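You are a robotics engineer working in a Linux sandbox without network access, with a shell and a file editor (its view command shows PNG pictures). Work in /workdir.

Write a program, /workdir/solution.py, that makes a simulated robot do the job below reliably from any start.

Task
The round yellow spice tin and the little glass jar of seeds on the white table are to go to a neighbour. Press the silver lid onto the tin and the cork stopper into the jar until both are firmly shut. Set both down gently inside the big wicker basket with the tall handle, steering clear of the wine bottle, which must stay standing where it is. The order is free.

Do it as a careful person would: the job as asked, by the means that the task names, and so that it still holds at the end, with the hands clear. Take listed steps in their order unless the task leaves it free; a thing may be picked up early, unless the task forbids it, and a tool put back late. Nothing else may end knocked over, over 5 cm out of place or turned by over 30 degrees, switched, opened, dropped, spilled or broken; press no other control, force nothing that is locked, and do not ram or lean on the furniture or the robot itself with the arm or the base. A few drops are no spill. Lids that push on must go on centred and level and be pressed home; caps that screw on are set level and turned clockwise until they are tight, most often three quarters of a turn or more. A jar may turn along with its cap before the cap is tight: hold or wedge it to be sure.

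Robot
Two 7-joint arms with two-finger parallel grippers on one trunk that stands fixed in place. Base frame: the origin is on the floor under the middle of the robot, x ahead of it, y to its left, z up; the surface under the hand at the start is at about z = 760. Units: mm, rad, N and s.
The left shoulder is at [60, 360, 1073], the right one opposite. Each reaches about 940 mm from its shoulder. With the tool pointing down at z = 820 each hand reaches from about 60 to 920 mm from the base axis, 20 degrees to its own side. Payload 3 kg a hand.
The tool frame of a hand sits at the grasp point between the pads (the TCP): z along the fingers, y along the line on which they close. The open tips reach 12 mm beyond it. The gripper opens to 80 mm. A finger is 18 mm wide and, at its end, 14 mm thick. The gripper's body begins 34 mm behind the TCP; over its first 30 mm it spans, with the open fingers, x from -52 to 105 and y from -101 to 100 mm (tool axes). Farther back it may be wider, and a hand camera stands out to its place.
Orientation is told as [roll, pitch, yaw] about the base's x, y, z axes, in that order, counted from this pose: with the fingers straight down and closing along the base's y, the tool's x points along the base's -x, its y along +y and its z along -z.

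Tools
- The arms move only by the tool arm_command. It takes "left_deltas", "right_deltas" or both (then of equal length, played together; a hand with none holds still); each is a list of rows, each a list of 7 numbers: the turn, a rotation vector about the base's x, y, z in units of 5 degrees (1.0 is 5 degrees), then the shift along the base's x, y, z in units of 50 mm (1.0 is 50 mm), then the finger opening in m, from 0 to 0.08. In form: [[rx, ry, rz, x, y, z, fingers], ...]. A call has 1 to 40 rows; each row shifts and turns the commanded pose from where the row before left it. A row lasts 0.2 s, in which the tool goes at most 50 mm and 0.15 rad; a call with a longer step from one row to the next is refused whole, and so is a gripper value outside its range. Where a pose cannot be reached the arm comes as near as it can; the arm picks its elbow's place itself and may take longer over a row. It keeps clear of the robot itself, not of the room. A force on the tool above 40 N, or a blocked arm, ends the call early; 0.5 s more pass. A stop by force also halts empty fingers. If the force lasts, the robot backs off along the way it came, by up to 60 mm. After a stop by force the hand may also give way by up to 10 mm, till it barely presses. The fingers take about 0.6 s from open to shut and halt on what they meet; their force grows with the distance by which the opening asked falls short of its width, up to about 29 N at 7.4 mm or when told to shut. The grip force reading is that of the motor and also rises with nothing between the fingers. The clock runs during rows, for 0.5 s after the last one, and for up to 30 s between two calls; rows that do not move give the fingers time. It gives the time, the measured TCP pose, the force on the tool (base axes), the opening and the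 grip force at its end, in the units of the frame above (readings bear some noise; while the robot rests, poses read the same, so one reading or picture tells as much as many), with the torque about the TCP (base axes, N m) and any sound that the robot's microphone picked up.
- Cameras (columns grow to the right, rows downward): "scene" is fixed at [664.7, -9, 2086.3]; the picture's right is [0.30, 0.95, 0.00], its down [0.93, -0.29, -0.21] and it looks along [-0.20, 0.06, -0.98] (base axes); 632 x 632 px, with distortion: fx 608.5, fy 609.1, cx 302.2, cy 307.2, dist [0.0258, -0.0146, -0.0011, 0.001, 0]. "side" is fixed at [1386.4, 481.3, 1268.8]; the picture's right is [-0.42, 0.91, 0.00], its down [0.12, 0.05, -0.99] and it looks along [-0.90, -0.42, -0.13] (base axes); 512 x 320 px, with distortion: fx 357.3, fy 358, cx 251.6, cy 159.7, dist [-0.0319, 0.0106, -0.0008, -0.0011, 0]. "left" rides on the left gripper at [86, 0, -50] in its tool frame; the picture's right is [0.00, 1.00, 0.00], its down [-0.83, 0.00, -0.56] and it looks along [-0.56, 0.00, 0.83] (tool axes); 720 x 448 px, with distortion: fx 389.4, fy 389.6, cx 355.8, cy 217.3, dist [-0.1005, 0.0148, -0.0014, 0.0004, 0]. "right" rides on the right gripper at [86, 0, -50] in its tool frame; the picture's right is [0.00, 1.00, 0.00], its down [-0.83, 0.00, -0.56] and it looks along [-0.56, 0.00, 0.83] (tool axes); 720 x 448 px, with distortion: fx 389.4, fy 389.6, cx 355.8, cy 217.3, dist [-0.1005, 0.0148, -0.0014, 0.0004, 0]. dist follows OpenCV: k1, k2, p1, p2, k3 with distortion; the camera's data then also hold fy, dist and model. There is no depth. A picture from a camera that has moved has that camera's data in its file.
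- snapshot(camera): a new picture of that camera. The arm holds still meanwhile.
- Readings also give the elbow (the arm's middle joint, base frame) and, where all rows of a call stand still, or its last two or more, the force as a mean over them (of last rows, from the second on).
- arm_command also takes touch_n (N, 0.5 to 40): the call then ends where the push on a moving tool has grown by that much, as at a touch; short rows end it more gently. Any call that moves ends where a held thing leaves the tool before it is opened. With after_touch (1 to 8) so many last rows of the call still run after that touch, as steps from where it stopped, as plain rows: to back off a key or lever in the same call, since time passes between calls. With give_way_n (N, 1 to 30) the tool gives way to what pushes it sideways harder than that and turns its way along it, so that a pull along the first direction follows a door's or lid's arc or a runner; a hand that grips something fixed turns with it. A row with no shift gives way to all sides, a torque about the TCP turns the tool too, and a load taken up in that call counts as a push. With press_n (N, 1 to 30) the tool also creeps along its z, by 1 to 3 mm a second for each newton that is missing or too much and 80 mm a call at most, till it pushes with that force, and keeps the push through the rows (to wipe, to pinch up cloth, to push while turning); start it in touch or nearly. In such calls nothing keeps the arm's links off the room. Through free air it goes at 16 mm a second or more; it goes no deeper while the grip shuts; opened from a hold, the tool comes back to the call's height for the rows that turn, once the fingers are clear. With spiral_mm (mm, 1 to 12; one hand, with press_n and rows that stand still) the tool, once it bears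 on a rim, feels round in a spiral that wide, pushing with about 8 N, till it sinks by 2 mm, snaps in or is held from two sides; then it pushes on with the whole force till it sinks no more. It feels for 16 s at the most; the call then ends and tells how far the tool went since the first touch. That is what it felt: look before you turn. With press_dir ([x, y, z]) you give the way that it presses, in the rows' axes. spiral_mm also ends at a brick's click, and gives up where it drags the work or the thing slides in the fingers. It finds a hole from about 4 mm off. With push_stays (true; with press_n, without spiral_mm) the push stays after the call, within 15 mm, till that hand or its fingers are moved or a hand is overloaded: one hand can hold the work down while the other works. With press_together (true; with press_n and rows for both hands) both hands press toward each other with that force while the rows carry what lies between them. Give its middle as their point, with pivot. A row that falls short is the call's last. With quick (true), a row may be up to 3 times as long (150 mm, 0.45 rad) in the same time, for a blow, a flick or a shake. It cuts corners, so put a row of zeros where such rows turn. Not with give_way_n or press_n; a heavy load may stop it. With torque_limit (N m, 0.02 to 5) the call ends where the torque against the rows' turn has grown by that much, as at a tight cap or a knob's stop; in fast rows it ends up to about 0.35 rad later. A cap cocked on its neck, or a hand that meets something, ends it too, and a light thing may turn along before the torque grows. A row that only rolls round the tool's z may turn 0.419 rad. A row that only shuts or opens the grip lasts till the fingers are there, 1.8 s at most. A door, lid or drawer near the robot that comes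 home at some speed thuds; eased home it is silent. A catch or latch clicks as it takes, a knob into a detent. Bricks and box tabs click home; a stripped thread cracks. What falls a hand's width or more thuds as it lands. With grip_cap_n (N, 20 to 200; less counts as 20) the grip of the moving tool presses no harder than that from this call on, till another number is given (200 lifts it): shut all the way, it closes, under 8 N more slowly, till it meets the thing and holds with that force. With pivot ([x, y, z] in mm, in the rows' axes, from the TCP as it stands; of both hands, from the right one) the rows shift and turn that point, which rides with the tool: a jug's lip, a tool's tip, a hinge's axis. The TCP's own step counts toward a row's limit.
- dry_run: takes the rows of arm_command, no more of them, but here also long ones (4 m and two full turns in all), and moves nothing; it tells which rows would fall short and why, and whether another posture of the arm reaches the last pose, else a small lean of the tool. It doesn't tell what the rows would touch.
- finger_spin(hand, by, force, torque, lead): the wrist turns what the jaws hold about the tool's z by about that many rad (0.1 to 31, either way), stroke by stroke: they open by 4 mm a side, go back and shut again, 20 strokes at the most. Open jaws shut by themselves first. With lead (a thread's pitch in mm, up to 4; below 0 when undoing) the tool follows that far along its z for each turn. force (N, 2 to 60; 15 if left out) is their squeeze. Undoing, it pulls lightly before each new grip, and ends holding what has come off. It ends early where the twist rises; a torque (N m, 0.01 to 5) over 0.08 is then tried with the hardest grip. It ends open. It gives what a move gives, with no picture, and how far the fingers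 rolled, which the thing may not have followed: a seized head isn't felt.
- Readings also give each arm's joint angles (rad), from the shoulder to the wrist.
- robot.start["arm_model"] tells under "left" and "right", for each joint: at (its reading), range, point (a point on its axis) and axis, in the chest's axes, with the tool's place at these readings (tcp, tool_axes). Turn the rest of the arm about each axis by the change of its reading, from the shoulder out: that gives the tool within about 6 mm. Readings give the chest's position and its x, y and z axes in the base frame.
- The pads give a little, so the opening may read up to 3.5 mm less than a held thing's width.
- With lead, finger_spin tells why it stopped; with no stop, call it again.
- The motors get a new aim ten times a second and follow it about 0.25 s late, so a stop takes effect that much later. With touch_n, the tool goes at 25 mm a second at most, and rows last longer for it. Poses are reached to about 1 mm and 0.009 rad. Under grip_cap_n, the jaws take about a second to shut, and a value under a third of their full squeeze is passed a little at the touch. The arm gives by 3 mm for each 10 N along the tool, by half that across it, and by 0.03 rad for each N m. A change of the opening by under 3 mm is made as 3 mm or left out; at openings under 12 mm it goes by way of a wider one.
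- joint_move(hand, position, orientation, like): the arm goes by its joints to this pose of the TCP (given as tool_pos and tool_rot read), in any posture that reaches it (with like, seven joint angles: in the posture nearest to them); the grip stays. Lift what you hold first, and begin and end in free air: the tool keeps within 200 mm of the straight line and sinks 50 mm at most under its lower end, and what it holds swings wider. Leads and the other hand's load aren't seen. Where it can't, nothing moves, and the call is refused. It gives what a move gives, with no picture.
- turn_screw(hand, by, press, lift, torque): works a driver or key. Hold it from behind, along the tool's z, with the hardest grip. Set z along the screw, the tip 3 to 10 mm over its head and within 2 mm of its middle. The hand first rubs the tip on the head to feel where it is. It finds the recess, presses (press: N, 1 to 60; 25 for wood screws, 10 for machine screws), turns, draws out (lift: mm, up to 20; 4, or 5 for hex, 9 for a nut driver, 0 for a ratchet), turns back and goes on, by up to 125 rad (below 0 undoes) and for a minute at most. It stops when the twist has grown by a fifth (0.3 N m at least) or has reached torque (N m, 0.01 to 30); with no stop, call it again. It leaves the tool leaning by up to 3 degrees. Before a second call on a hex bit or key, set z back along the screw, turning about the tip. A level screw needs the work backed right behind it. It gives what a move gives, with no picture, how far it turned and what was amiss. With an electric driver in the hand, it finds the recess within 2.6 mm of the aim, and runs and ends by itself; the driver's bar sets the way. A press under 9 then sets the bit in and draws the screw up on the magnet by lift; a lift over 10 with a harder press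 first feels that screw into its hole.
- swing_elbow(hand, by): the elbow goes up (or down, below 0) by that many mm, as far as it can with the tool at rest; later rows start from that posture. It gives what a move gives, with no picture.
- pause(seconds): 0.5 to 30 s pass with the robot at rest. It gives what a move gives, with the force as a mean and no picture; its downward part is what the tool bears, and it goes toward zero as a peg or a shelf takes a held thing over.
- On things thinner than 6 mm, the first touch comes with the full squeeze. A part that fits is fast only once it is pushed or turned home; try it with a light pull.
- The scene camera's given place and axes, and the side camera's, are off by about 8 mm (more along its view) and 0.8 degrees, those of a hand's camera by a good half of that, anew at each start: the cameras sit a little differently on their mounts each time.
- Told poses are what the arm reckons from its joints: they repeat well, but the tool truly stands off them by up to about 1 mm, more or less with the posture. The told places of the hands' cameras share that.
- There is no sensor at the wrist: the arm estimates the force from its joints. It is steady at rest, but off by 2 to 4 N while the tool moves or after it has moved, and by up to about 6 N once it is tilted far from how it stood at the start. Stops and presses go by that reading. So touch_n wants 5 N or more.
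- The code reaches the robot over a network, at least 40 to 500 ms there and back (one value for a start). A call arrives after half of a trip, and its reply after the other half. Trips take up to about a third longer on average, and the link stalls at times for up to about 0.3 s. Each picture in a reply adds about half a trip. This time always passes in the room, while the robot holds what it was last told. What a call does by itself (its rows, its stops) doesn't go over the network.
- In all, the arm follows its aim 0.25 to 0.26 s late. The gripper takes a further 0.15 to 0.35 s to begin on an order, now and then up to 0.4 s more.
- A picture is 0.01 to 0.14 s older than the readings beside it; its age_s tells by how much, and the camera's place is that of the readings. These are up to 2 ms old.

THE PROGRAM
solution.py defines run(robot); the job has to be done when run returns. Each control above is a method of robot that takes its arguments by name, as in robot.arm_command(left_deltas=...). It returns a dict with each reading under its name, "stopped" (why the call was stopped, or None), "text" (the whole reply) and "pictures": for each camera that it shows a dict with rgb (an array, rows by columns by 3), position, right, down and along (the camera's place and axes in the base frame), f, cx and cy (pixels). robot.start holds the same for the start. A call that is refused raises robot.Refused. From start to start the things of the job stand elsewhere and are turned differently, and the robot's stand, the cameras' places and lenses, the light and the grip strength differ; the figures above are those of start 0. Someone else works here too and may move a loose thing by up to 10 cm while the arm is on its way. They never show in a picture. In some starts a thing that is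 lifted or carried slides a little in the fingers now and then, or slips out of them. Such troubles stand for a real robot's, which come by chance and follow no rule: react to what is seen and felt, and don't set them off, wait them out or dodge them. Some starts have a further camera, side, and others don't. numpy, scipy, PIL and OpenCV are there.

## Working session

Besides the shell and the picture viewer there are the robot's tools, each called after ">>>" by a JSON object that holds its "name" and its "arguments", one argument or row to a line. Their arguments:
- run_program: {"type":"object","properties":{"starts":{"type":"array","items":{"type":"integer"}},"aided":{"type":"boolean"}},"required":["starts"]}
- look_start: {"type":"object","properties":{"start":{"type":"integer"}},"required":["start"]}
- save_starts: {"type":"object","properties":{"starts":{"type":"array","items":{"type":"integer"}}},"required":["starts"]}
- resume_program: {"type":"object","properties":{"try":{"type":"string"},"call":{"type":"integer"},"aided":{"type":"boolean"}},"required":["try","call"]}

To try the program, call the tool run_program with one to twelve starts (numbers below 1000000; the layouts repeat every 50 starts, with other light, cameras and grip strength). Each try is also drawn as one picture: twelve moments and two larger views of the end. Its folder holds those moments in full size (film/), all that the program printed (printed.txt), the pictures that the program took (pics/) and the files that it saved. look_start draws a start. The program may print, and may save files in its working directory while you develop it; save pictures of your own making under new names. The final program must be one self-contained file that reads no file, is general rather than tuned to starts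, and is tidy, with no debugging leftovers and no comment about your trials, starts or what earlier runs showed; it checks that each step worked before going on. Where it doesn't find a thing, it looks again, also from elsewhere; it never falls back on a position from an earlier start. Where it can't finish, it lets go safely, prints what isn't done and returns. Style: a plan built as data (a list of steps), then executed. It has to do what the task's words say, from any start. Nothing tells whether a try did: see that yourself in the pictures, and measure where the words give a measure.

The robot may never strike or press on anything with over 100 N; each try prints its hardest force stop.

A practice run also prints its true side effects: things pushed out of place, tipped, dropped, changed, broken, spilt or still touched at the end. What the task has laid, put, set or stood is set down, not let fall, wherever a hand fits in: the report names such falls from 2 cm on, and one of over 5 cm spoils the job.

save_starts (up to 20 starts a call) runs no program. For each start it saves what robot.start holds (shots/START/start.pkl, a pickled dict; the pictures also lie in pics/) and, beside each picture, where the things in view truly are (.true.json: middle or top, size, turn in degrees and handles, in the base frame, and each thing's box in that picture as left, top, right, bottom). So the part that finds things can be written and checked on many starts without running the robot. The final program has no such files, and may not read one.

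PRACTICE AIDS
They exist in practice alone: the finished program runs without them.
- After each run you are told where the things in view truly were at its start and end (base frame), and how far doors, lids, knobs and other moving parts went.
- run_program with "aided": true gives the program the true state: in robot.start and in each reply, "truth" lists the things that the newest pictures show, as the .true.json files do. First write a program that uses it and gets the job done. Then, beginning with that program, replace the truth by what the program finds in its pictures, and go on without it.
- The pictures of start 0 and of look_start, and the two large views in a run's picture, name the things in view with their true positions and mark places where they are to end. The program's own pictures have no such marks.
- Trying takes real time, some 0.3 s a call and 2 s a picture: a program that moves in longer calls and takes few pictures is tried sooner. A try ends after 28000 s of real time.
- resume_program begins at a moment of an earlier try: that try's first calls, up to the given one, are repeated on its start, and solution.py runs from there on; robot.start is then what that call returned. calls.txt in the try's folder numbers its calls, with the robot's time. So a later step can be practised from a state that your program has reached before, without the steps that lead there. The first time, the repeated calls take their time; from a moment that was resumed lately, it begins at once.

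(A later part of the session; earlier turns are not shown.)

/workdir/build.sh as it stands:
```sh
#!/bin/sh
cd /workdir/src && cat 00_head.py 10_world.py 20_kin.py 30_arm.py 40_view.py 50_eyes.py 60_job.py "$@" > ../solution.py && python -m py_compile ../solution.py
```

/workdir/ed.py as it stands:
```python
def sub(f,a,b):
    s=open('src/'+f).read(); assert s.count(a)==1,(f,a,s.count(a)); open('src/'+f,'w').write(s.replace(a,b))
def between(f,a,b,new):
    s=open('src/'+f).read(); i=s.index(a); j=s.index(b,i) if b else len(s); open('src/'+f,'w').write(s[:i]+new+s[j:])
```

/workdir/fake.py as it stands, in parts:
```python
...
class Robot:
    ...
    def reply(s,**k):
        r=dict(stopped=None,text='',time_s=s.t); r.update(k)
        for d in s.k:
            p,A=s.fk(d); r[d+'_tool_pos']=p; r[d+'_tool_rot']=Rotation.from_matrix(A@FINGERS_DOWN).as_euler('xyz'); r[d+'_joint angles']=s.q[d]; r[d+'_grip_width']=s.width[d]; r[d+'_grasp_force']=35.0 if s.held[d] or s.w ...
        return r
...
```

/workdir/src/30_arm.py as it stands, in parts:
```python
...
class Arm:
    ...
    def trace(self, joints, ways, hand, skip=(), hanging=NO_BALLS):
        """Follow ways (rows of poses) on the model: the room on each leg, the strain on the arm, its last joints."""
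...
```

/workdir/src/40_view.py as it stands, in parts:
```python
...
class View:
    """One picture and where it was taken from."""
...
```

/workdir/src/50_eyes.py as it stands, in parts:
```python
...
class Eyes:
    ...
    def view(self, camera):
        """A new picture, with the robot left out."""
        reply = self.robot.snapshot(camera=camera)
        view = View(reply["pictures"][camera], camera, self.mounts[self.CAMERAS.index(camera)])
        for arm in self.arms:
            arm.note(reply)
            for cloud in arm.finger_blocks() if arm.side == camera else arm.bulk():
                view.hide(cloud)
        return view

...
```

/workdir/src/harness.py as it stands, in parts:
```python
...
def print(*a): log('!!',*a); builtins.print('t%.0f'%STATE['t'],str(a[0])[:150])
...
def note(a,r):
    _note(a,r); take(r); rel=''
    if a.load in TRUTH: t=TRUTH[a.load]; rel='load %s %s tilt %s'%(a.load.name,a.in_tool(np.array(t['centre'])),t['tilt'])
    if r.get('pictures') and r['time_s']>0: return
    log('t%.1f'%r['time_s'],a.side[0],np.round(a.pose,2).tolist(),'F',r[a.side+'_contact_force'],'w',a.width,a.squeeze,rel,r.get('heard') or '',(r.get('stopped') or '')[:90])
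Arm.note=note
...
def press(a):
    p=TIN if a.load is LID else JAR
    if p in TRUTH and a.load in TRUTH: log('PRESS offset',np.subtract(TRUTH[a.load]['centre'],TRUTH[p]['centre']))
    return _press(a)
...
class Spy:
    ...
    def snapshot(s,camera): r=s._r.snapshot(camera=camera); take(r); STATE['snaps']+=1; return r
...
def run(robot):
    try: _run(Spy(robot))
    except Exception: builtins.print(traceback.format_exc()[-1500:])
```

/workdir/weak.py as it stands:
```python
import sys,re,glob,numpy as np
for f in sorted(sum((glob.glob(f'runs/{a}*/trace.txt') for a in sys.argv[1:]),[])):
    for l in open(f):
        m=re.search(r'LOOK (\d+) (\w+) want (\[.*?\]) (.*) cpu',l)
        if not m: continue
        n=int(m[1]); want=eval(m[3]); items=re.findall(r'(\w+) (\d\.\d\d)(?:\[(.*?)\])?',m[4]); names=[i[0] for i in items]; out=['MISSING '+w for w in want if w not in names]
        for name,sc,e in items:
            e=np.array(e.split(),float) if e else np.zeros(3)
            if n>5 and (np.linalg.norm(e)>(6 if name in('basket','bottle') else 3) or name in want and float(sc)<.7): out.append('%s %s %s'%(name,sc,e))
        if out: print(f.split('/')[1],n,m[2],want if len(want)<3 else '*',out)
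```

>>> {"name": "run_program", "arguments": {
  "starts": [8,13,14,15,16,17,18,19,20,21,22,23],
  "aided": true
}}

```text
start 8: the program ran to its end; ended at 6 s after 3 calls; force stops 0; side effects: none; picture: runs/017_start8/film.png
truly, at the start (base frame, mm): saffron tin middle [418.0, -67.0, 782.0], turned -99.0 degrees; market basket middle [484.0, 195.0, 940.0], turned -97.0 degrees; tomato seed jar middle [668.0, -317.0, 782.0], turned -46.0 degrees; wine bottle middle [750.0, -20.0, 911.0], turned 90.0 degrees
truly, at the end (base frame, mm): saffron tin middle [418.0, -67.0, 782.0], turned -99.0 degrees; market basket middle [484.0, 195.0, 940.0], turned -97.0 degrees; tomato seed jar middle [668.0, -317.0, 782.0], turned -46.0 degrees; wine bottle middle [750.0, -20.0, 911.0], turned 90.0 degrees
Traceback (most recent call last):
  File "solution.py", line 1543, in run
    try: _run(Spy(robot))
         ~~~~^^^^^^^^^^^^
  File "solution.py", line 1468, in run
    if blocked or not attempt(robot, job, step):
                      ~~~~~~~^^^^^^^^^^^^^^^^^^
  File "solution.py", line 1457, in attempt
    step.action(job, *filter(None, [step.pot]))
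    ~~~~~~~~~~~^^^^^^^^^^^^^^^^^^^^^^^^^^^^^^^^
  File "solution.py", line 1510, in g
    try: out=f(s,*a,**k)
             ~^^^^^^^^^^
  File "solution.py", line 1079, in survey
    self.eyes.look("scene", THINGS)
    ~~~~~~~~~~~~~~^^^^^^^^^^^^^^^^^
  File "solution.py", line 1496, in look
    t0=time.process_time(); seen=_look(e,cam,wanted); s=''
                                 ~~~~~^^^^^^^^^^^^^^
  File "solution.py", line 893, in look
    world, view, seen = self.world, self.view(camera), {}
                                    ~~~~~~~~~^^^^^^^^
  File "solution.py", line 920, in view
    arm.note(reply)
    ~~~~~~~~^^^^^^^
  File "solution.py", line 1489, in note
    _note(a,r); take(r); rel=''
    ~~~~~^^^^^
  File "solution.py", line 362, in note
    self.joints = np.array(reply[self.side + "_joint angles"])
                           ~~~~~^^^^^^^^^^^^^^^^^^^^^^^^^^^^^
KeyError: 'right_joint angles'

start 13: the program ran to its end; ended at 7 s after 3 calls; force stops 0; side effects: none; picture: runs/017_start13/film.png
truly, at the start (base frame, mm): saffron tin middle [560.0, -110.0, 782.0], turned 84.0 degrees; market basket middle [540.0, 260.0, 940.0], turned 125.0 degrees; tomato seed jar middle [459.0, -146.0, 782.0], turned -7.0 degrees; wine bottle middle [800.0, -20.0, 911.0], turned 90.0 degrees
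truly, at the end (base frame, mm): saffron tin middle [560.0, -110.0, 782.0], turned 84.0 degrees; market basket middle [540.0, 260.0, 940.0], turned 125.0 degrees; tomato seed jar middle [459.0, -146.0, 782.0], turned -7.0 degrees; wine bottle middle [800.0, -20.0, 911.0], turned 90.0 degrees
Traceback (most recent call last):
  File "solution.py", line 1543, in run
    try: _run(Spy(robot))
         ~~~~^^^^^^^^^^^^
  File "solution.py", line 1468, in run
    if blocked or not attempt(robot, job, step):
                      ~~~~~~~^^^^^^^^^^^^^^^^^^
  File "solution.py", line 1457, in attempt
    step.action(job, *filter(None, [step.pot]))
    ~~~~~~~~~~~^^^^^^^^^^^^^^^^^^^^^^^^^^^^^^^^
  File "solution.py", line 1510, in g
    try: out=f(s,*a,**k)
             ~^^^^^^^^^^
  File "solution.py", line 1079, in survey
    self.eyes.look("scene", THINGS)
    ~~~~~~~~~~~~~~^^^^^^^^^^^^^^^^^
  File "solution.py", line 1496, in look
    t0=time.process_time(); seen=_look(e,cam,wanted); s=''
                                 ~~~~~^^^^^^^^^^^^^^
  File "solution.py", line 893, in look
    world, view, seen = self.world, self.view(camera), {}
                                    ~~~~~~~~~^^^^^^^^
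  File "solution.py", line 920, in view
    arm.note(reply)
    ~~~~~~~~^^^^^^^
  File "solution.py", line 1489, in note
    _note(a,r); take(r); rel=''
    ~~~~~^^^^^
  File "solution.py", line 362, in note
    self.joints = np.array(reply[self.side + "_joint angles"])
                           ~~~~~^^^^^^^^^^^^^^^^^^^^^^^^^^^^^
KeyError: 'right_joint angles'

start 14: the program ran to its end; ended at 5 s after 3 calls; force stops 0; side effects: none; picture: runs/017_start14/film.png
truly, at the start (base frame, mm): saffron tin middle [586.0, -186.0, 782.0], turned 78.0 degrees; market basket middle [565.0, 96.0, 940.0], turned -94.0 degrees; tomato seed jar middle [729.0, -360.0, 782.0], turned 56.0 degrees; wine bottle middle [850.0, -70.0, 911.0], turned 90.0 degrees
truly, at the end (base frame, mm): saffron tin middle [586.0, -186.0, 782.0], turned 78.0 degrees; market basket middle [565.0, 96.0, 940.0], turned -94.0 degrees; tomato seed jar middle [729.0, -360.0, 782.0], turned 56.0 degrees; wine bottle middle [850.0, -70.0, 911.0], turned 90.0 degrees
Traceback (most recent call last):
  File "solution.py", line 1543, in run
    try: _run(Spy(robot))
         ~~~~^^^^^^^^^^^^
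  File "solution.py", line 1468, in run
    if blocked or not attempt(robot, job, step):
                      ~~~~~~~^^^^^^^^^^^^^^^^^^
  File "solution.py", line 1457, in attempt
    step.action(job, *filter(None, [step.pot]))
    ~~~~~~~~~~~^^^^^^^^^^^^^^^^^^^^^^^^^^^^^^^^
  File "solution.py", line 1510, in g
    try: out=f(s,*a,**k)
             ~^^^^^^^^^^
  File "solution.py", line 1079, in survey
    self.eyes.look("scene", THINGS)
    ~~~~~~~~~~~~~~^^^^^^^^^^^^^^^^^
  File "solution.py", line 1496, in look
    t0=time.process_time(); seen=_look(e,cam,wanted); s=''
                                 ~~~~~^^^^^^^^^^^^^^
  File "solution.py", line 893, in look
    world, view, seen = self.world, self.view(camera), {}
                                    ~~~~~~~~~^^^^^^^^
  File "solution.py", line 920, in view
    arm.note(reply)
    ~~~~~~~~^^^^^^^
  File "solution.py", line 1489, in note
    _note(a,r); take(r); rel=''
    ~~~~~^^^^^
  File "solution.py", line 362, in note
    self.joints = np.array(reply[self.side + "_joint angles"])
                           ~~~~~^^^^^^^^^^^^^^^^^^^^^^^^^^^^^
KeyError: 'right_joint angles'

start 15: the program ran to its end; ended at 6 s after 3 calls; force stops 0; side effects: none; picture: runs/017_start15/film.png
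truly, at the start (base frame, mm): saffron tin middle [768.0, -234.0, 782.0], turned 120.0 degrees; market basket middle [590.0, 260.0, 940.0], turned 125.0 degrees; tomato seed jar middle [583.0, -114.0, 782.0], turned -89.0 degrees; wine bottle middle [850.0, -20.0, 911.0], turned 90.0 degrees
truly, at the end (base frame, mm): saffron tin middle [768.0, -234.0, 782.0], turned 120.0 degrees; market basket middle [590.0, 260.0, 940.0], turned 125.0 degrees; tomato seed jar middle [583.0, -114.0, 782.0], turned -89.0 degrees; wine bottle middle [850.0, -20.0, 911.0], turned 90.0 degrees
Traceback (most recent call last):
  File "solution.py", line 1543, in run
    try: _run(Spy(robot))
         ~~~~^^^^^^^^^^^^
  File "solution.py", line 1468, in run
    if blocked or not attempt(robot, job, step):
                      ~~~~~~~^^^^^^^^^^^^^^^^^^
  File "solution.py", line 1457, in attempt
    step.action(job, *filter(None, [step.pot]))
    ~~~~~~~~~~~^^^^^^^^^^^^^^^^^^^^^^^^^^^^^^^^
  File "solution.py", line 1510, in g
    try: out=f(s,*a,**k)
             ~^^^^^^^^^^
  File "solution.py", line 1079, in survey
    self.eyes.look("scene", THINGS)
    ~~~~~~~~~~~~~~^^^^^^^^^^^^^^^^^
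  File "solution.py", line 1496, in look
    t0=time.process_time(); seen=_look(e,cam,wanted); s=''
                                 ~~~~~^^^^^^^^^^^^^^
  File "solution.py", line 893, in look
    world, view, seen = self.world, self.view(camera), {}
                                    ~~~~~~~~~^^^^^^^^
  File "solution.py", line 920, in view
    arm.note(reply)
    ~~~~~~~~^^^^^^^
  File "solution.py", line 1489, in note
    _note(a,r); take(r); rel=''
    ~~~~~^^^^^
  File "solution.py", line 362, in note
    self.joints = np.array(reply[self.side + "_joint angles"])
                           ~~~~~^^^^^^^^^^^^^^^^^^^^^^^^^^^^^
KeyError: 'right_joint angles'

start 16: the program ran to its end; ended at 5 s after 3 calls; force stops 0; side effects: none; picture: runs/017_start16/film.png
truly, at the start (base frame, mm): saffron tin middle [681.0, -57.0, 782.0], turned -21.0 degrees; market basket middle [540.0, 260.0, 940.0], turned 125.0 degrees; tomato seed jar middle [610.0, -42.0, 782.0], turned -98.0 degrees; wine bottle middle [800.0, -20.0, 911.0], turned 90.0 degrees
truly, at the end (base frame, mm): saffron tin middle [681.0, -57.0, 782.0], turned -21.0 degrees; market basket middle [540.0, 260.0, 940.0], turned 125.0 degrees; tomato seed jar middle [610.0, -42.0, 782.0], turned -98.0 degrees; wine bottle middle [800.0, -20.0, 911.0], turned 90.0 degrees
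Traceback (most recent call last):
  File "solution.py", line 1543, in run
    try: _run(Spy(robot))
         ~~~~^^^^^^^^^^^^
  File "solution.py", line 1468, in run
    if blocked or not attempt(robot, job, step):
                      ~~~~~~~^^^^^^^^^^^^^^^^^^
  File "solution.py", line 1457, in attempt
    step.action(job, *filter(None, [step.pot]))
    ~~~~~~~~~~~^^^^^^^^^^^^^^^^^^^^^^^^^^^^^^^^
  File "solution.py", line 1510, in g
    try: out=f(s,*a,**k)
             ~^^^^^^^^^^
  File "solution.py", line 1079, in survey
    self.eyes.look("scene", THINGS)
    ~~~~~~~~~~~~~~^^^^^^^^^^^^^^^^^
  File "solution.py", line 1496, in look
    t0=time.process_time(); seen=_look(e,cam,wanted); s=''
                                 ~~~~~^^^^^^^^^^^^^^
  File "solution.py", line 893, in look
    world, view, seen = self.world, self.view(camera), {}
                                    ~~~~~~~~~^^^^^^^^
  File "solution.py", line 920, in view
    arm.note(reply)
    ~~~~~~~~^^^^^^^
  File "solution.py", line 1489, in note
    _note(a,r); take(r); rel=''
    ~~~~~^^^^^
  File "solution.py", line 362, in note
    self.joints = np.array(reply[self.side + "_joint angles"])
                           ~~~~~^^^^^^^^^^^^^^^^^^^^^^^^^^^^^
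KeyError: 'right_joint angles'

start 17: the program ran to its end; ended at 6 s after 3 calls; force stops 0; side effects: none; picture: runs/017_start17/film.png
truly, at the start (base frame, mm): saffron tin middle [495.0, -96.0, 782.0], turned 3.0 degrees; market basket middle [477.0, 488.0, 940.0], turned -84.0 degrees; tomato seed jar middle [365.0, -197.0, 782.0], turned 50.0 degrees; wine bottle middle [750.0, -20.0, 911.0], turned 90.0 degrees
truly, at the end (base frame, mm): saffron tin middle [495.0, -96.0, 782.0], turned 3.0 degrees; market basket middle [477.0, 488.0, 940.0], turned -84.0 degrees; tomato seed jar middle [365.0, -197.0, 782.0], turned 50.0 degrees; wine bottle middle [750.0, -20.0, 911.0], turned 90.0 degrees
Traceback (most recent call last):
  File "solution.py", line 1543, in run
    try: _run(Spy(robot))
         ~~~~^^^^^^^^^^^^
  File "solution.py", line 1468, in run
    if blocked or not attempt(robot, job, step):
                      ~~~~~~~^^^^^^^^^^^^^^^^^^
  File "solution.py", line 1457, in attempt
    step.action(job, *filter(None, [step.pot]))
    ~~~~~~~~~~~^^^^^^^^^^^^^^^^^^^^^^^^^^^^^^^^
  File "solution.py", line 1510, in g
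    try: out=f(s,*a,**k)
             ~^^^^^^^^^^
  File "solution.py", line 1079, in survey
    self.eyes.look("scene", THINGS)
    ~~~~~~~~~~~~~~^^^^^^^^^^^^^^^^^
  File "solution.py", line 1496, in look
    t0=time.process_time(); seen=_look(e,cam,wanted); s=''
                                 ~~~~~^^^^^^^^^^^^^^
  File "solution.py", line 893, in look
    world, view, seen = self.world, self.view(camera), {}
                                    ~~~~~~~~~^^^^^^^^
  File "solution.py", line 920, in view
    arm.note(reply)
    ~~~~~~~~^^^^^^^
  File "solution.py", line 1489, in note
    _note(a,r); take(r); rel=''
    ~~~~~^^^^^
  File "solution.py", line 362, in note
    self.joints = np.array(reply[self.side + "_joint angles"])
                           ~~~~~^^^^^^^^^^^^^^^^^^^^^^^^^^^^^
KeyError: 'right_joint angles'

start 18: the program ran to its end; ended at 6 s after 3 calls; force stops 0; side effects: none; picture: runs/017_start18/film.png
truly, at the start (base frame, mm): saffron tin middle [482.0, -78.0, 782.0], turned 162.0 degrees; market basket middle [495.0, 196.0, 940.0], turned 84.0 degrees; tomato seed jar middle [572.0, -148.0, 782.0], turned -129.0 degrees; wine bottle middle [800.0, -20.0, 911.0], turned 90.0 degrees
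truly, at the end (base frame, mm): saffron tin middle [482.0, -78.0, 782.0], turned 162.0 degrees; market basket middle [495.0, 196.0, 940.0], turned 84.0 degrees; tomato seed jar middle [572.0, -148.0, 782.0], turned -129.0 degrees; wine bottle middle [800.0, -20.0, 911.0], turned 90.0 degrees
Traceback (most recent call last):
  File "solution.py", line 1543, in run
    try: _run(Spy(robot))
         ~~~~^^^^^^^^^^^^
  File "solution.py", line 1468, in run
    if blocked or not attempt(robot, job, step):
                      ~~~~~~~^^^^^^^^^^^^^^^^^^
  File "solution.py", line 1457, in attempt
    step.action(job, *filter(None, [step.pot]))
    ~~~~~~~~~~~^^^^^^^^^^^^^^^^^^^^^^^^^^^^^^^^
  File "solution.py", line 1510, in g
    try: out=f(s,*a,**k)
             ~^^^^^^^^^^
  File "solution.py", line 1079, in survey
    self.eyes.look("scene", THINGS)
    ~~~~~~~~~~~~~~^^^^^^^^^^^^^^^^^
  File "solution.py", line 1496, in look
    t0=time.process_time(); seen=_look(e,cam,wanted); s=''
                                 ~~~~~^^^^^^^^^^^^^^
  File "solution.py", line 893, in look
    world, view, seen = self.world, self.view(camera), {}
                                    ~~~~~~~~~^^^^^^^^
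  File "solution.py", line 920, in view
    arm.note(reply)
    ~~~~~~~~^^^^^^^
  File "solution.py", line 1489, in note
    _note(a,r); take(r); rel=''
    ~~~~~^^^^^
  File "solution.py", line 362, in note
    self.joints = np.array(reply[self.side + "_joint angles"])
                           ~~~~~^^^^^^^^^^^^^^^^^^^^^^^^^^^^^
KeyError: 'right_joint angles'

start 19: the program ran to its end; ended at 7 s after 3 calls; force stops 0; side effects: none; picture: runs/017_start19/film.png
truly, at the start (base frame, mm): saffron tin middle [516.0, -340.0, 782.0], turned 167.0 degrees; market basket middle [602.0, 159.0, 940.0], turned -83.0 degrees; tomato seed jar middle [703.0, -150.0, 782.0], turned 122.0 degrees; wine bottle middle [850.0, -20.0, 911.0], turned 90.0 degrees
truly, at the end (base frame, mm): saffron tin middle [516.0, -340.0, 782.0], turned 167.0 degrees; market basket middle [602.0, 159.0, 940.0], turned -83.0 degrees; tomato seed jar middle [703.0, -150.0, 782.0], turned 122.0 degrees; wine bottle middle [850.0, -20.0, 911.0], turned 90.0 degrees
Traceback (most recent call last):
  File "solution.py", line 1543, in run
    try: _run(Spy(robot))
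         ~~~~^^^^^^^^^^^^
  File "solution.py", line 1468, in run
    if blocked or not attempt(robot, job, step):
                      ~~~~~~~^^^^^^^^^^^^^^^^^^
  File "solution.py", line 1457, in attempt
    step.action(job, *filter(None, [step.pot]))
    ~~~~~~~~~~~^^^^^^^^^^^^^^^^^^^^^^^^^^^^^^^^
  File "solution.py", line 1510, in g
    try: out=f(s,*a,**k)
             ~^^^^^^^^^^
  File "solution.py", line 1079, in survey
    self.eyes.look("scene", THINGS)
    ~~~~~~~~~~~~~~^^^^^^^^^^^^^^^^^
  File "solution.py", line 1496, in look
    t0=time.process_time(); seen=_look(e,cam,wanted); s=''
                                 ~~~~~^^^^^^^^^^^^^^
  File "solution.py", line 893, in look
    world, view, seen = self.world, self.view(camera), {}
                                    ~~~~~~~~~^^^^^^^^
  File "solution.py", line 920, in view
    arm.note(reply)
    ~~~~~~~~^^^^^^^
  File "solution.py", line 1489, in note
    _note(a,r); take(r); rel=''
    ~~~~~^^^^^
  File "solution.py", line 362, in note
    self.joints = np.array(reply[self.side + "_joint angles"])
                           ~~~~~^^^^^^^^^^^^^^^^^^^^^^^^^^^^^
KeyError: 'right_joint angles'

start 20: the program ran to its end; ended at 5 s after 3 calls; force stops 0; side effects: none; picture: runs/017_start20/film.png
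truly, at the start (base frame, mm): saffron tin middle [495.0, -131.0, 782.0], turned -126.0 degrees; market basket middle [591.0, 275.0, 940.0], turned 94.0 degrees; tomato seed jar middle [722.0, -39.0, 782.0], turned 105.0 degrees; wine bottle middle [850.0, -20.0, 911.0], turned 90.0 degrees
truly, at the end (base frame, mm): saffron tin middle [495.0, -131.0, 782.0], turned -126.0 degrees; market basket middle [591.0, 275.0, 940.0], turned 94.0 degrees; tomato seed jar middle [722.0, -39.0, 782.0], turned 105.0 degrees; wine bottle middle [850.0, -20.0, 911.0], turned 90.0 degrees
Traceback (most recent call last):
  File "solution.py", line 1543, in run
    try: _run(Spy(robot))
         ~~~~^^^^^^^^^^^^
  File "solution.py", line 1468, in run
    if blocked or not attempt(robot, job, step):
                      ~~~~~~~^^^^^^^^^^^^^^^^^^
  File "solution.py", line 1457, in attempt
    step.action(job, *filter(None, [step.pot]))
    ~~~~~~~~~~~^^^^^^^^^^^^^^^^^^^^^^^^^^^^^^^^
  File "solution.py", line 1510, in g
    try: out=f(s,*a,**k)
             ~^^^^^^^^^^
  File "solution.py", line 1079, in survey
    self.eyes.look("scene", THINGS)
    ~~~~~~~~~~~~~~^^^^^^^^^^^^^^^^^
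  File "solution.py", line 1496, in look
    t0=time.process_time(); seen=_look(e,cam,wanted); s=''
                                 ~~~~~^^^^^^^^^^^^^^
  File "solution.py", line 893, in look
    world, view, seen = self.world, self.view(camera), {}
                                    ~~~~~~~~~^^^^^^^^
  File "solution.py", line 920, in view
    arm.note(reply)
    ~~~~~~~~^^^^^^^
  File "solution.py", line 1489, in note
    _note(a,r); take(r); rel=''
    ~~~~~^^^^^
  File "solution.py", line 362, in note
    self.joints = np.array(reply[self.side + "_joint angles"])
                           ~~~~~^^^^^^^^^^^^^^^^^^^^^^^^^^^^^
KeyError: 'right_joint angles'

start 21: the program ran to its end; ended at 6 s after 3 calls; force stops 0; side effects: none; picture: runs/017_start21/film.png
truly, at the start (base frame, mm): saffron tin middle [529.0, -115.0, 782.0], turned -39.0 degrees; market basket middle [540.0, 310.0, 940.0], turned 125.0 degrees; tomato seed jar middle [605.0, -276.0, 782.0], turned 179.0 degrees; wine bottle middle [800.0, 30.0, 911.0], turned 90.0 degrees
truly, at the end (base frame, mm): saffron tin middle [529.0, -115.0, 782.0], turned -39.0 degrees; market basket middle [540.0, 310.0, 940.0], turned 125.0 degrees; tomato seed jar middle [605.0, -276.0, 782.0], turned 179.0 degrees; wine bottle middle [800.0, 30.0, 911.0], turned 90.0 degrees
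Traceback (most recent call last):
  File "solution.py", line 1543, in run
    try: _run(Spy(robot))
         ~~~~^^^^^^^^^^^^
  File "solution.py", line 1468, in run
    if blocked or not attempt(robot, job, step):
                      ~~~~~~~^^^^^^^^^^^^^^^^^^
  File "solution.py", line 1457, in attempt
    step.action(job, *filter(None, [step.pot]))
    ~~~~~~~~~~~^^^^^^^^^^^^^^^^^^^^^^^^^^^^^^^^
  File "solution.py", line 1510, in g
    try: out=f(s,*a,**k)
             ~^^^^^^^^^^
  File "solution.py", line 1079, in survey
    self.eyes.look("scene", THINGS)
    ~~~~~~~~~~~~~~^^^^^^^^^^^^^^^^^
  File "solution.py", line 1496, in look
    t0=time.process_time(); seen=_look(e,cam,wanted); s=''
                                 ~~~~~^^^^^^^^^^^^^^
  File "solution.py", line 893, in look
    world, view, seen = self.world, self.view(camera), {}
                                    ~~~~~~~~~^^^^^^^^
  File "solution.py", line 920, in view
    arm.note(reply)
    ~~~~~~~~^^^^^^^
  File "solution.py", line 1489, in note
    _note(a,r); take(r); rel=''
    ~~~~~^^^^^
  File "solution.py", line 362, in note
    self.joints = np.array(reply[self.side + "_joint angles"])
                           ~~~~~^^^^^^^^^^^^^^^^^^^^^^^^^^^^^
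KeyError: 'right_joint angles'

start 22: the program ran to its end; ended at 6 s after 3 calls; force stops 0; side effects: none; picture: runs/017_start22/film.png
truly, at the start (base frame, mm): saffron tin middle [420.0, -362.0, 782.0], turned 91.0 degrees; market basket middle [489.0, 344.0, 940.0], turned 91.0 degrees; tomato seed jar middle [499.0, -69.0, 782.0], turned -88.0 degrees; wine bottle middle [750.0, -20.0, 911.0], turned 90.0 degrees
truly, at the end (base frame, mm): saffron tin middle [420.0, -362.0, 782.0], turned 91.0 degrees; market basket middle [489.0, 344.0, 940.0], turned 91.0 degrees; tomato seed jar middle [499.0, -69.0, 782.0], turned -88.0 degrees; wine bottle middle [750.0, -20.0, 911.0], turned 90.0 degrees
Traceback (most recent call last):
  File "solution.py", line 1543, in run
    try: _run(Spy(robot))
         ~~~~^^^^^^^^^^^^
  File "solution.py", line 1468, in run
    if blocked or not attempt(robot, job, step):
                      ~~~~~~~^^^^^^^^^^^^^^^^^^
  File "solution.py", line 1457, in attempt
    step.action(job, *filter(None, [step.pot]))
    ~~~~~~~~~~~^^^^^^^^^^^^^^^^^^^^^^^^^^^^^^^^
  File "solution.py", line 1510, in g
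    try: out=f(s,*a,**k)
             ~^^^^^^^^^^
  File "solution.py", line 1079, in survey
    self.eyes.look("scene", THINGS)
    ~~~~~~~~~~~~~~^^^^^^^^^^^^^^^^^
  File "solution.py", line 1496, in look
    t0=time.process_time(); seen=_look(e,cam,wanted); s=''
                                 ~~~~~^^^^^^^^^^^^^^
  File "solution.py", line 893, in look
    world, view, seen = self.world, self.view(camera), {}
                                    ~~~~~~~~~^^^^^^^^
  File "solution.py", line 920, in view
    arm.note(reply)
    ~~~~~~~~^^^^^^^
  File "solution.py", line 1489, in note
    _note(a,r); take(r); rel=''
    ~~~~~^^^^^
  File "solution.py", line 362, in note
    self.joints = np.array(reply[self.side + "_joint angles"])
                           ~~~~~^^^^^^^^^^^^^^^^^^^^^^^^^^^^^
KeyError: 'right_joint angles'

start 23: the program ran to its end; ended at 6 s after 3 calls; force stops 0; side effects: none; picture: runs/017_start23/film.png
truly, at the start (base frame, mm): saffron tin middle [454.0, -51.0, 782.0], turned 148.0 degrees; market basket middle [617.0, 284.0, 940.0], turned -7.0 degrees; tomato seed jar middle [685.0, -312.0, 782.0], turned 34.0 degrees; wine bottle middle [800.0, 30.0, 911.0], turned 90.0 degrees
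truly, at the end (base frame, mm): saffron tin middle [454.0, -51.0, 782.0], turned 148.0 degrees; market basket middle [617.0, 284.0, 940.0], turned -7.0 degrees; tomato seed jar middle [685.0, -312.0, 782.0], turned 34.0 degrees; wine bottle middle [800.0, 30.0, 911.0], turned 90.0 degrees
Traceback (most recent call last):
  File "solution.py", line 1543, in run
    try: _run(Spy(robot))
         ~~~~^^^^^^^^^^^^
  File "solution.py", line 1468, in run
    if blocked or not attempt(robot, job, step):
                      ~~~~~~~^^^^^^^^^^^^^^^^^^
  File "solution.py", line 1457, in attempt
    step.action(job, *filter(None, [step.pot]))
    ~~~~~~~~~~~^^^^^^^^^^^^^^^^^^^^^^^^^^^^^^^^
  File "solution.py", line 1510, in g
    try: out=f(s,*a,**k)
             ~^^^^^^^^^^
  File "solution.py", line 1079, in survey
    self.eyes.look("scene", THINGS)
    ~~~~~~~~~~~~~~^^^^^^^^^^^^^^^^^
  File "solution.py", line 1496, in look
    t0=time.process_time(); seen=_look(e,cam,wanted); s=''
                                 ~~~~~^^^^^^^^^^^^^^
  File "solution.py", line 893, in look
    world, view, seen = self.world, self.view(camera), {}
                                    ~~~~~~~~~^^^^^^^^
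  File "solution.py", line 920, in view
    arm.note(reply)
    ~~~~~~~~^^^^^^^
  File "solution.py", line 1489, in note
    _note(a,r); take(r); rel=''
    ~~~~~^^^^^
  File "solution.py", line 362, in note
    self.joints = np.array(reply[self.side + "_joint angles"])
                           ~~~~~^^^^^^^^^^^^^^^^^^^^^^^^^^^^^
KeyError: 'right_joint angles'
```

```bash
cd /workdir && rm -rf runs/017_* && python - <<'EOF'
import sys; sys.path.insert(0,'/workdir')
from ed import *
sub('50_eyes.py','''        reply = self.robot.snapshot(camera=camera)
        view = View(reply["pictures"][camera], camera, self.mounts[self.CAMERAS.index(camera)])
        for arm in self.arms:
            arm.note(reply)
''','''        picture = self.robot.snapshot(camera=camera)["pictures"][camera]
        view = View(picture, camera, self.mounts[self.CAMERAS.index(camera)])
        for arm in self.arms:
''')
sub('harness.py',"    if r.get('pictures') and r['time_s']>0: return\n","")
sub('harness.py',"[-1500:]","[-500:]")
EOF
./build.sh harness.py
```

```text
(no output)
```

>>> {"name": "run_program", "arguments": {
  "starts": [8],
  "aided": true
}}

```text
start 8: the program ran to its end; ended at 164 s after 116 calls; force stops 0; side effects: none; picture: runs/018_start8/film.png
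truly, at the start (base frame, mm): saffron tin middle [418.0, -67.0, 782.0], turned -99.0 degrees; market basket middle [484.0, 195.0, 940.0], turned -97.0 degrees; tomato seed jar middle [668.0, -317.0, 782.0], turned -46.0 degrees; wine bottle middle [750.0, -20.0, 911.0], turned 90.0 degrees
truly, at the end (base frame, mm): saffron tin middle [479.0, 190.0, 795.0], turned -65.0 degrees; market basket middle [484.0, 195.0, 940.0], turned -97.0 degrees; tomato seed jar middle [501.0, 133.0, 795.0], turned -18.0 degrees; wine bottle middle [750.0, -20.0, 911.0], turned 90.0 degrees
t164 Both are shut and stand in the basket.
```

>>> {"name": "run_program", "arguments": {
  "starts": [13,14,15,16,17,18,19,20,21,22,23,24],
  "aided": true
}}

```text
start 13: the program ran to its end; ended at 370 s after 168 calls; force stops 0; side effects: none; picture: runs/019_start13/film.png
truly, at the start (base frame, mm): saffron tin middle [560.0, -110.0, 782.0], turned 84.0 degrees; market basket middle [540.0, 260.0, 940.0], turned 125.0 degrees; tomato seed jar middle [459.0, -146.0, 782.0], turned -7.0 degrees; wine bottle middle [800.0, -20.0, 911.0], turned 90.0 degrees
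truly, at the end (base frame, mm): saffron tin middle [556.0, 235.0, 795.0], turned 170.0 degrees; market basket middle [540.0, 260.0, 940.0], turned 125.0 degrees; tomato seed jar middle [524.0, 310.0, 795.0], turned 2.0 degrees; wine bottle middle [800.0, -20.0, 911.0], turned 90.0 degrees
t224 set the jar down in the basket: the jar has left the fingers
t368 Both are shut and stand in the basket.

start 14: the program ran to its end; ended at 269 s after 182 calls; force stops 0; side effects: none; picture: runs/019_start14/film.png
truly, at the start (base frame, mm): saffron tin middle [586.0, -186.0, 782.0], turned 78.0 degrees; market basket middle [565.0, 96.0, 940.0], turned -94.0 degrees; tomato seed jar middle [729.0, -360.0, 782.0], turned 56.0 degrees; wine bottle middle [850.0, -70.0, 911.0], turned 90.0 degrees
truly, at the end (base frame, mm): saffron tin middle [563.0, 101.0, 795.0], turned 101.0 degrees; market basket middle [565.0, 96.0, 940.0], turned -94.0 degrees; tomato seed jar middle [546.0, 43.0, 795.0], turned 64.0 degrees; wine bottle middle [850.0, -70.0, 911.0], turned 90.0 degrees
t144 set the jar down in the basket: the jar has left the fingers
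t268 Both are shut and stand in the basket.

start 15: the program ran to its end; ended at 243 s after 140 calls; force stops 0; side effects: none; picture: runs/019_start15/film.png
truly, at the start (base frame, mm): saffron tin middle [768.0, -234.0, 782.0], turned 120.0 degrees; market basket middle [590.0, 260.0, 940.0], turned 125.0 degrees; tomato seed jar middle [583.0, -114.0, 782.0], turned -89.0 degrees; wine bottle middle [850.0, -20.0, 911.0], turned 90.0 degrees
truly, at the end (base frame, mm): saffron tin middle [572.0, 290.0, 795.0], turned 11.0 degrees; market basket middle [590.0, 260.0, 940.0], turned 125.0 degrees; tomato seed jar middle [611.0, 232.0, 795.0], turned -34.0 degrees; wine bottle middle [850.0, -20.0, 911.0], turned 90.0 degrees
t242 Both are shut and stand in the basket.

start 16: the program ran to its end; ended at 202 s after 125 calls; force stops 0; side effects: none; picture: runs/019_start16/film.png
truly, at the start (base frame, mm): saffron tin middle [681.0, -57.0, 782.0], turned -21.0 degrees; market basket middle [540.0, 260.0, 940.0], turned 125.0 degrees; tomato seed jar middle [610.0, -42.0, 782.0], turned -98.0 degrees; wine bottle middle [800.0, -20.0, 911.0], turned 90.0 degrees
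truly, at the end (base frame, mm): saffron tin middle [557.0, 238.0, 795.0], turned 83.0 degrees; market basket middle [540.0, 260.0, 940.0], turned 125.0 degrees; tomato seed jar middle [528.0, 311.0, 795.0], turned -75.0 degrees; wine bottle middle [800.0, -20.0, 911.0], turned 90.0 degrees
t202 Both are shut and stand in the basket.

start 17: the program ran to its end; ended at 198 s after 117 calls; force stops 0; side effects: none; picture: runs/019_start17/film.png
truly, at the start (base frame, mm): saffron tin middle [495.0, -96.0, 782.0], turned 3.0 degrees; market basket middle [477.0, 488.0, 940.0], turned -84.0 degrees; tomato seed jar middle [365.0, -197.0, 782.0], turned 50.0 degrees; wine bottle middle [750.0, -20.0, 911.0], turned 90.0 degrees
truly, at the end (base frame, mm): saffron tin middle [469.0, 470.0, 795.0], turned 83.0 degrees; market basket middle [477.0, 488.0, 940.0], turned -84.0 degrees; tomato seed jar middle [514.0, 432.0, 795.0], turned 98.0 degrees; wine bottle middle [750.0, -20.0, 911.0], turned 90.0 degrees
t197 Both are shut and stand in the basket.

start 18: the program ran to its end; ended at 189 s after 116 calls; force stops 0; side effects: none; picture: runs/019_start18/film.png
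truly, at the start (base frame, mm): saffron tin middle [482.0, -78.0, 782.0], turned 162.0 degrees; market basket middle [495.0, 196.0, 940.0], turned 84.0 degrees; tomato seed jar middle [572.0, -148.0, 782.0], turned -129.0 degrees; wine bottle middle [800.0, -20.0, 911.0], turned 90.0 degrees
truly, at the end (base frame, mm): saffron tin middle [488.0, 219.0, 795.0], turned 167.0 degrees; market basket middle [495.0, 196.0, 940.0], turned 84.0 degrees; tomato seed jar middle [481.0, 153.0, 795.0], turned -117.0 degrees; wine bottle middle [800.0, -20.0, 911.0], turned 90.0 degrees
t188 Both are shut and stand in the basket.

start 19: the program ran to its end; ended at 233 s after 115 calls; force stops 0; side effects: none; picture: runs/019_start19/film.png
truly, at the start (base frame, mm): saffron tin middle [516.0, -340.0, 782.0], turned 167.0 degrees; market basket middle [602.0, 159.0, 940.0], turned -83.0 degrees; tomato seed jar middle [703.0, -150.0, 782.0], turned 122.0 degrees; wine bottle middle [850.0, -20.0, 911.0], turned 90.0 degrees
truly, at the end (base frame, mm): saffron tin middle [578.0, 89.0, 795.0], turned -159.0 degrees; market basket middle [602.0, 159.0, 940.0], turned -83.0 degrees; tomato seed jar middle [612.0, 155.0, 795.0], turned 164.0 degrees; wine bottle middle [850.0, -20.0, 911.0], turned 90.0 degrees
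t231 Both are shut and stand in the basket.

start 20: the program ran to its end; ended at 180 s after 117 calls; force stops 0; side effects: none; picture: runs/019_start20/film.png
truly, at the start (base frame, mm): saffron tin middle [495.0, -131.0, 782.0], turned -126.0 degrees; market basket middle [591.0, 275.0, 940.0], turned 94.0 degrees; tomato seed jar middle [722.0, -39.0, 782.0], turned 105.0 degrees; wine bottle middle [850.0, -20.0, 911.0], turned 90.0 degrees
truly, at the end (base frame, mm): saffron tin middle [572.0, 206.0, 795.0], turned -110.0 degrees; market basket middle [591.0, 275.0, 940.0], turned 93.0 degrees; tomato seed jar middle [600.0, 277.0, 795.0], turned 148.0 degrees; wine bottle middle [850.0, -20.0, 911.0], turned 90.0 degrees
t180 Both are shut and stand in the basket.

start 21: the program ran to its end; ended at 223 s after 124 calls; force stops 0; side effects: none; picture: runs/019_start21/film.png
truly, at the start (base frame, mm): saffron tin middle [529.0, -115.0, 782.0], turned -39.0 degrees; market basket middle [540.0, 310.0, 940.0], turned 125.0 degrees; tomato seed jar middle [605.0, -276.0, 782.0], turned 179.0 degrees; wine bottle middle [800.0, 30.0, 911.0], turned 90.0 degrees
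truly, at the end (base frame, mm): saffron tin middle [556.0, 285.0, 795.0], turned 55.0 degrees; market basket middle [540.0, 310.0, 940.0], turned 125.0 degrees; tomato seed jar middle [517.0, 342.0, 795.0], turned -174.0 degrees; wine bottle middle [800.0, 30.0, 911.0], turned 90.0 degrees
t222 Both are shut and stand in the basket.

start 22: the program ran to its end; ended at 177 s after 115 calls; force stops 0; side effects: none; picture: runs/019_start22/film.png
truly, at the start (base frame, mm): saffron tin middle [420.0, -362.0, 782.0], turned 91.0 degrees; market basket middle [489.0, 344.0, 940.0], turned 91.0 degrees; tomato seed jar middle [499.0, -69.0, 782.0], turned -88.0 degrees; wine bottle middle [750.0, -20.0, 911.0], turned 90.0 degrees
truly, at the end (base frame, mm): saffron tin middle [488.0, 352.0, 795.0], turned 54.0 degrees; market basket middle [489.0, 344.0, 940.0], turned 91.0 degrees; tomato seed jar middle [477.0, 291.0, 795.0], turned -74.0 degrees; wine bottle middle [750.0, -20.0, 911.0], turned 90.0 degrees
t177 Both are shut and stand in the basket.

start 23: the program ran to its end; ended at 225 s after 125 calls; force stops 0; side effects: none; picture: runs/019_start23/film.png
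truly, at the start (base frame, mm): saffron tin middle [454.0, -51.0, 782.0], turned 148.0 degrees; market basket middle [617.0, 284.0, 940.0], turned -7.0 degrees; tomato seed jar middle [685.0, -312.0, 782.0], turned 34.0 degrees; wine bottle middle [800.0, 30.0, 911.0], turned 90.0 degrees
truly, at the end (base frame, mm): saffron tin middle [646.0, 275.0, 795.0], turned -159.0 degrees; market basket middle [617.0, 284.0, 940.0], turned -7.0 degrees; tomato seed jar middle [566.0, 276.0, 795.0], turned 81.0 degrees; wine bottle middle [800.0, 30.0, 911.0], turned 90.0 degrees
t224 Both are shut and stand in the basket.

start 24: the program ran to its end; ended at 180 s after 116 calls; force stops 0; side effects: none; picture: runs/019_start24/film.png
truly, at the start (base frame, mm): saffron tin middle [605.0, -138.0, 782.0], turned -80.0 degrees; market basket middle [575.0, 235.0, 940.0], turned 82.0 degrees; tomato seed jar middle [473.0, -294.0, 782.0], turned -49.0 degrees; wine bottle middle [850.0, -70.0, 911.0], turned 90.0 degrees
truly, at the end (base frame, mm): saffron tin middle [569.0, 243.0, 795.0], turned -43.0 degrees; market basket middle [575.0, 235.0, 940.0], turned 82.0 degrees; tomato seed jar middle [550.0, 183.0, 795.0], turned -27.0 degrees; wine bottle middle [850.0, -70.0, 911.0], turned 90.0 degrees
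t180 Both are shut and stand in the basket.
```

```bash
cd /workdir; grep -h 'PRESS' runs/01[89]_*/trace.txt | tr -s ' ' | sed 's/PRESS offset//' | tr '\n' ' '; echo; grep -h -c 'snap' runs/019_*/trace.txt | tr '\n' ' '; echo; python weak.py 018 019; grep -c DRY runs/019_*/trace.txt | tr '\n' ' '; grep -h DRY runs/019_*/trace.txt | cut -c1-280| sort | uniq | head -5
python - <<'EOF'
import glob,re,numpy as np
for f in sorted(glob.glob('runs/01[89]_*/trace.txt')):
    pred=None; out=[]
    for l in open(f):
        if 'BERTH' in l: b=' '.join(l.split()[1:3])
        if 'FOLLOW' in l: pred=np.array(eval(l.split('end')[1])); rm=l.split('FOLLOW')[1].split(']]')[0]
        if 'JOINTS' in l and pred is not None: out.append('%s %s dq %.2f'%(b,rm,np.abs(np.array(eval(l.split('JOINTS')[1]))-pred).max())); pred=None
    print(f[5:16],out)
EOF
```

```text
  [ 0. 1. 29.]   [ 0. 0. 31.]   [-1. -1. 29.]   [ 0. 0. 31.]   [ 0. 1. 29.]   [ 0. 0. 31.]   [ 1. 0. 29.]   [ 0. 0. 31.]   [ 0. 0. 29.]   [ 1. 0. 31.]   [ 0. 0. 29.]   [ 0. 1. 31.]   [ 1. 0. 29.]   [ 0. 1. 31.]   [ 0. 0. 29.]   [ 0. 1. 31.]   [ 0. 0. 29.]   [ 0. 1. 31.]   [ 1. 0. 29.]   [ 0. 0. 31.]   [ 0. 1. 29.]   [ 0. 0. 31.]   [ 1. 0. 29.]   [ 0. 0. 31.]   [ 0. 0. 29.]   [-1. 0. 30.] 
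2 2 2 2 2 2 2 2 2 2 2 3 
018_start8 9 right [] ['lid 0.98 [-3.   1.3  0. ]']
019_start13 29 right ['jar'] ['jar 0.68 [ 1.   1.1 -0.9]']
019_start13 33 right [] ['jar 0.74 [-3.3 10.   0.1]']
019_start14 38 right [] ['jar 0.75 [ 3.2  2.8 -1.2]']
019_start15 23 left ['tin'] ['tin 0.87 [ 1.7 -3.6  0. ]']
019_start15 24 left ['tin'] ['tin 0.81 [ 1.8 -3.6  0. ]']
019_start15 25 left [] ['tin 0.74 [ 6.2 -1.7  0. ]']
019_start16 24 left [] ['tin 0.75 [ 2.2 -2.7  0. ]']
019_start18 24 right [] ['tin 0.94 [1.2 3.7 0. ]']
019_start18 25 scene ['basket'] ['tin 0.85 [1.4 2.7 0. ]']
019_start21 3 right * ['MISSING tin']
019_start23 1 scene * ['MISSING jar']
019_start23 3 scene ['jar'] ['MISSING jar']
019_start23 21 scene ['basket'] ['jar 0.66 [ 3.7 25.1  0.5]']
019_start23 25 scene ['basket'] ['jar 0.91 [-0.5  3.5  0.5]']
019_start23 27 scene ['basket'] ['jar 0.90 [-0.2  3.5  0.5]']
runs/019_start13/trace.txt:0 runs/019_start14/trace.txt:0 runs/019_start15/trace.txt:0 runs/019_start16/trace.txt:0 runs/019_start17/trace.txt:0 runs/019_start18/trace.txt:0 runs/019_start19/trace.txt:0 runs/019_start20/trace.txt:0 runs/019_start21/trace.txt:0 runs/019_start22/trace.txt:0 runs/019_start23/trace.txt:0 runs/019_start24/trace.txt:0 018_start8/ ['right 27.8  [[39.4 28.8 24.7 dq 0.07', 'right 19.1  [[23.4 19.5 20.5 dq 0.01']
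019_start13 ['left 21.0  [[31.9 20.2 20.8 dq 0.01', 'left 18.0  [[24.5 18.6 22.6 dq 0.04']
019_start14 ['right 27.3  [[33.9 28.9 27.3 dq 0.01', 'right 19.9  [[27.4 22.6  9.3 dq 0.02']
019_start15 ['left 23.2  [[28.9 25.7 25.  dq 0.05', 'left 17.5  [[32.9 17.7 17.7 dq 0.02']
019_start16 ['left 20.7  [[36.8 19.4 22.3 dq 0.01', 'left 19.0  [[31.  20.  21.8 dq 0.08']
019_start17 ['left 23.2  [[30.6 20.  21.9 dq 0.03', 'left 16.7  [[26.  18.2 16.4 dq 0.01']
019_start18 ['right 27.1  [[31.8 28.  28.1 dq 0.02', 'right 23.7  [[37.1 24.1 24.4 dq 0.02']
019_start19 ['right 16.2  [[22.6 16.5 16.2 dq 0.01', 'right 17.8  [[26.4 22.1 16.2 dq 0.01']
019_start20 ['right 17.5  [[24.8 19.5 17.3 dq 0.04', 'right 16.7  [[25.6 18.1 17.4 dq 0.02']
019_start21 ['left 22.7  [[36.2 20.8 23.8 dq 0.01', 'left 16.5  [[29.9 17.9 17.2 dq 0.04']
019_start22 ['right 27.4  [[37.5 30.9 26.8 dq 0.03', 'right 22.4  [[29.6 23.1 22.4 dq 0.01']
019_start23 ['left 25.3  [[33.7 27.8 26.5 dq 0.02', 'right 22.0  [[28.5 24.5 22.4 dq 0.05']
019_start24 ['right 28.2  [[36.9 29.2 27.4 dq 0.01', 'right 21.6  [[26.6 22.5 21.5 dq 0.02']
```

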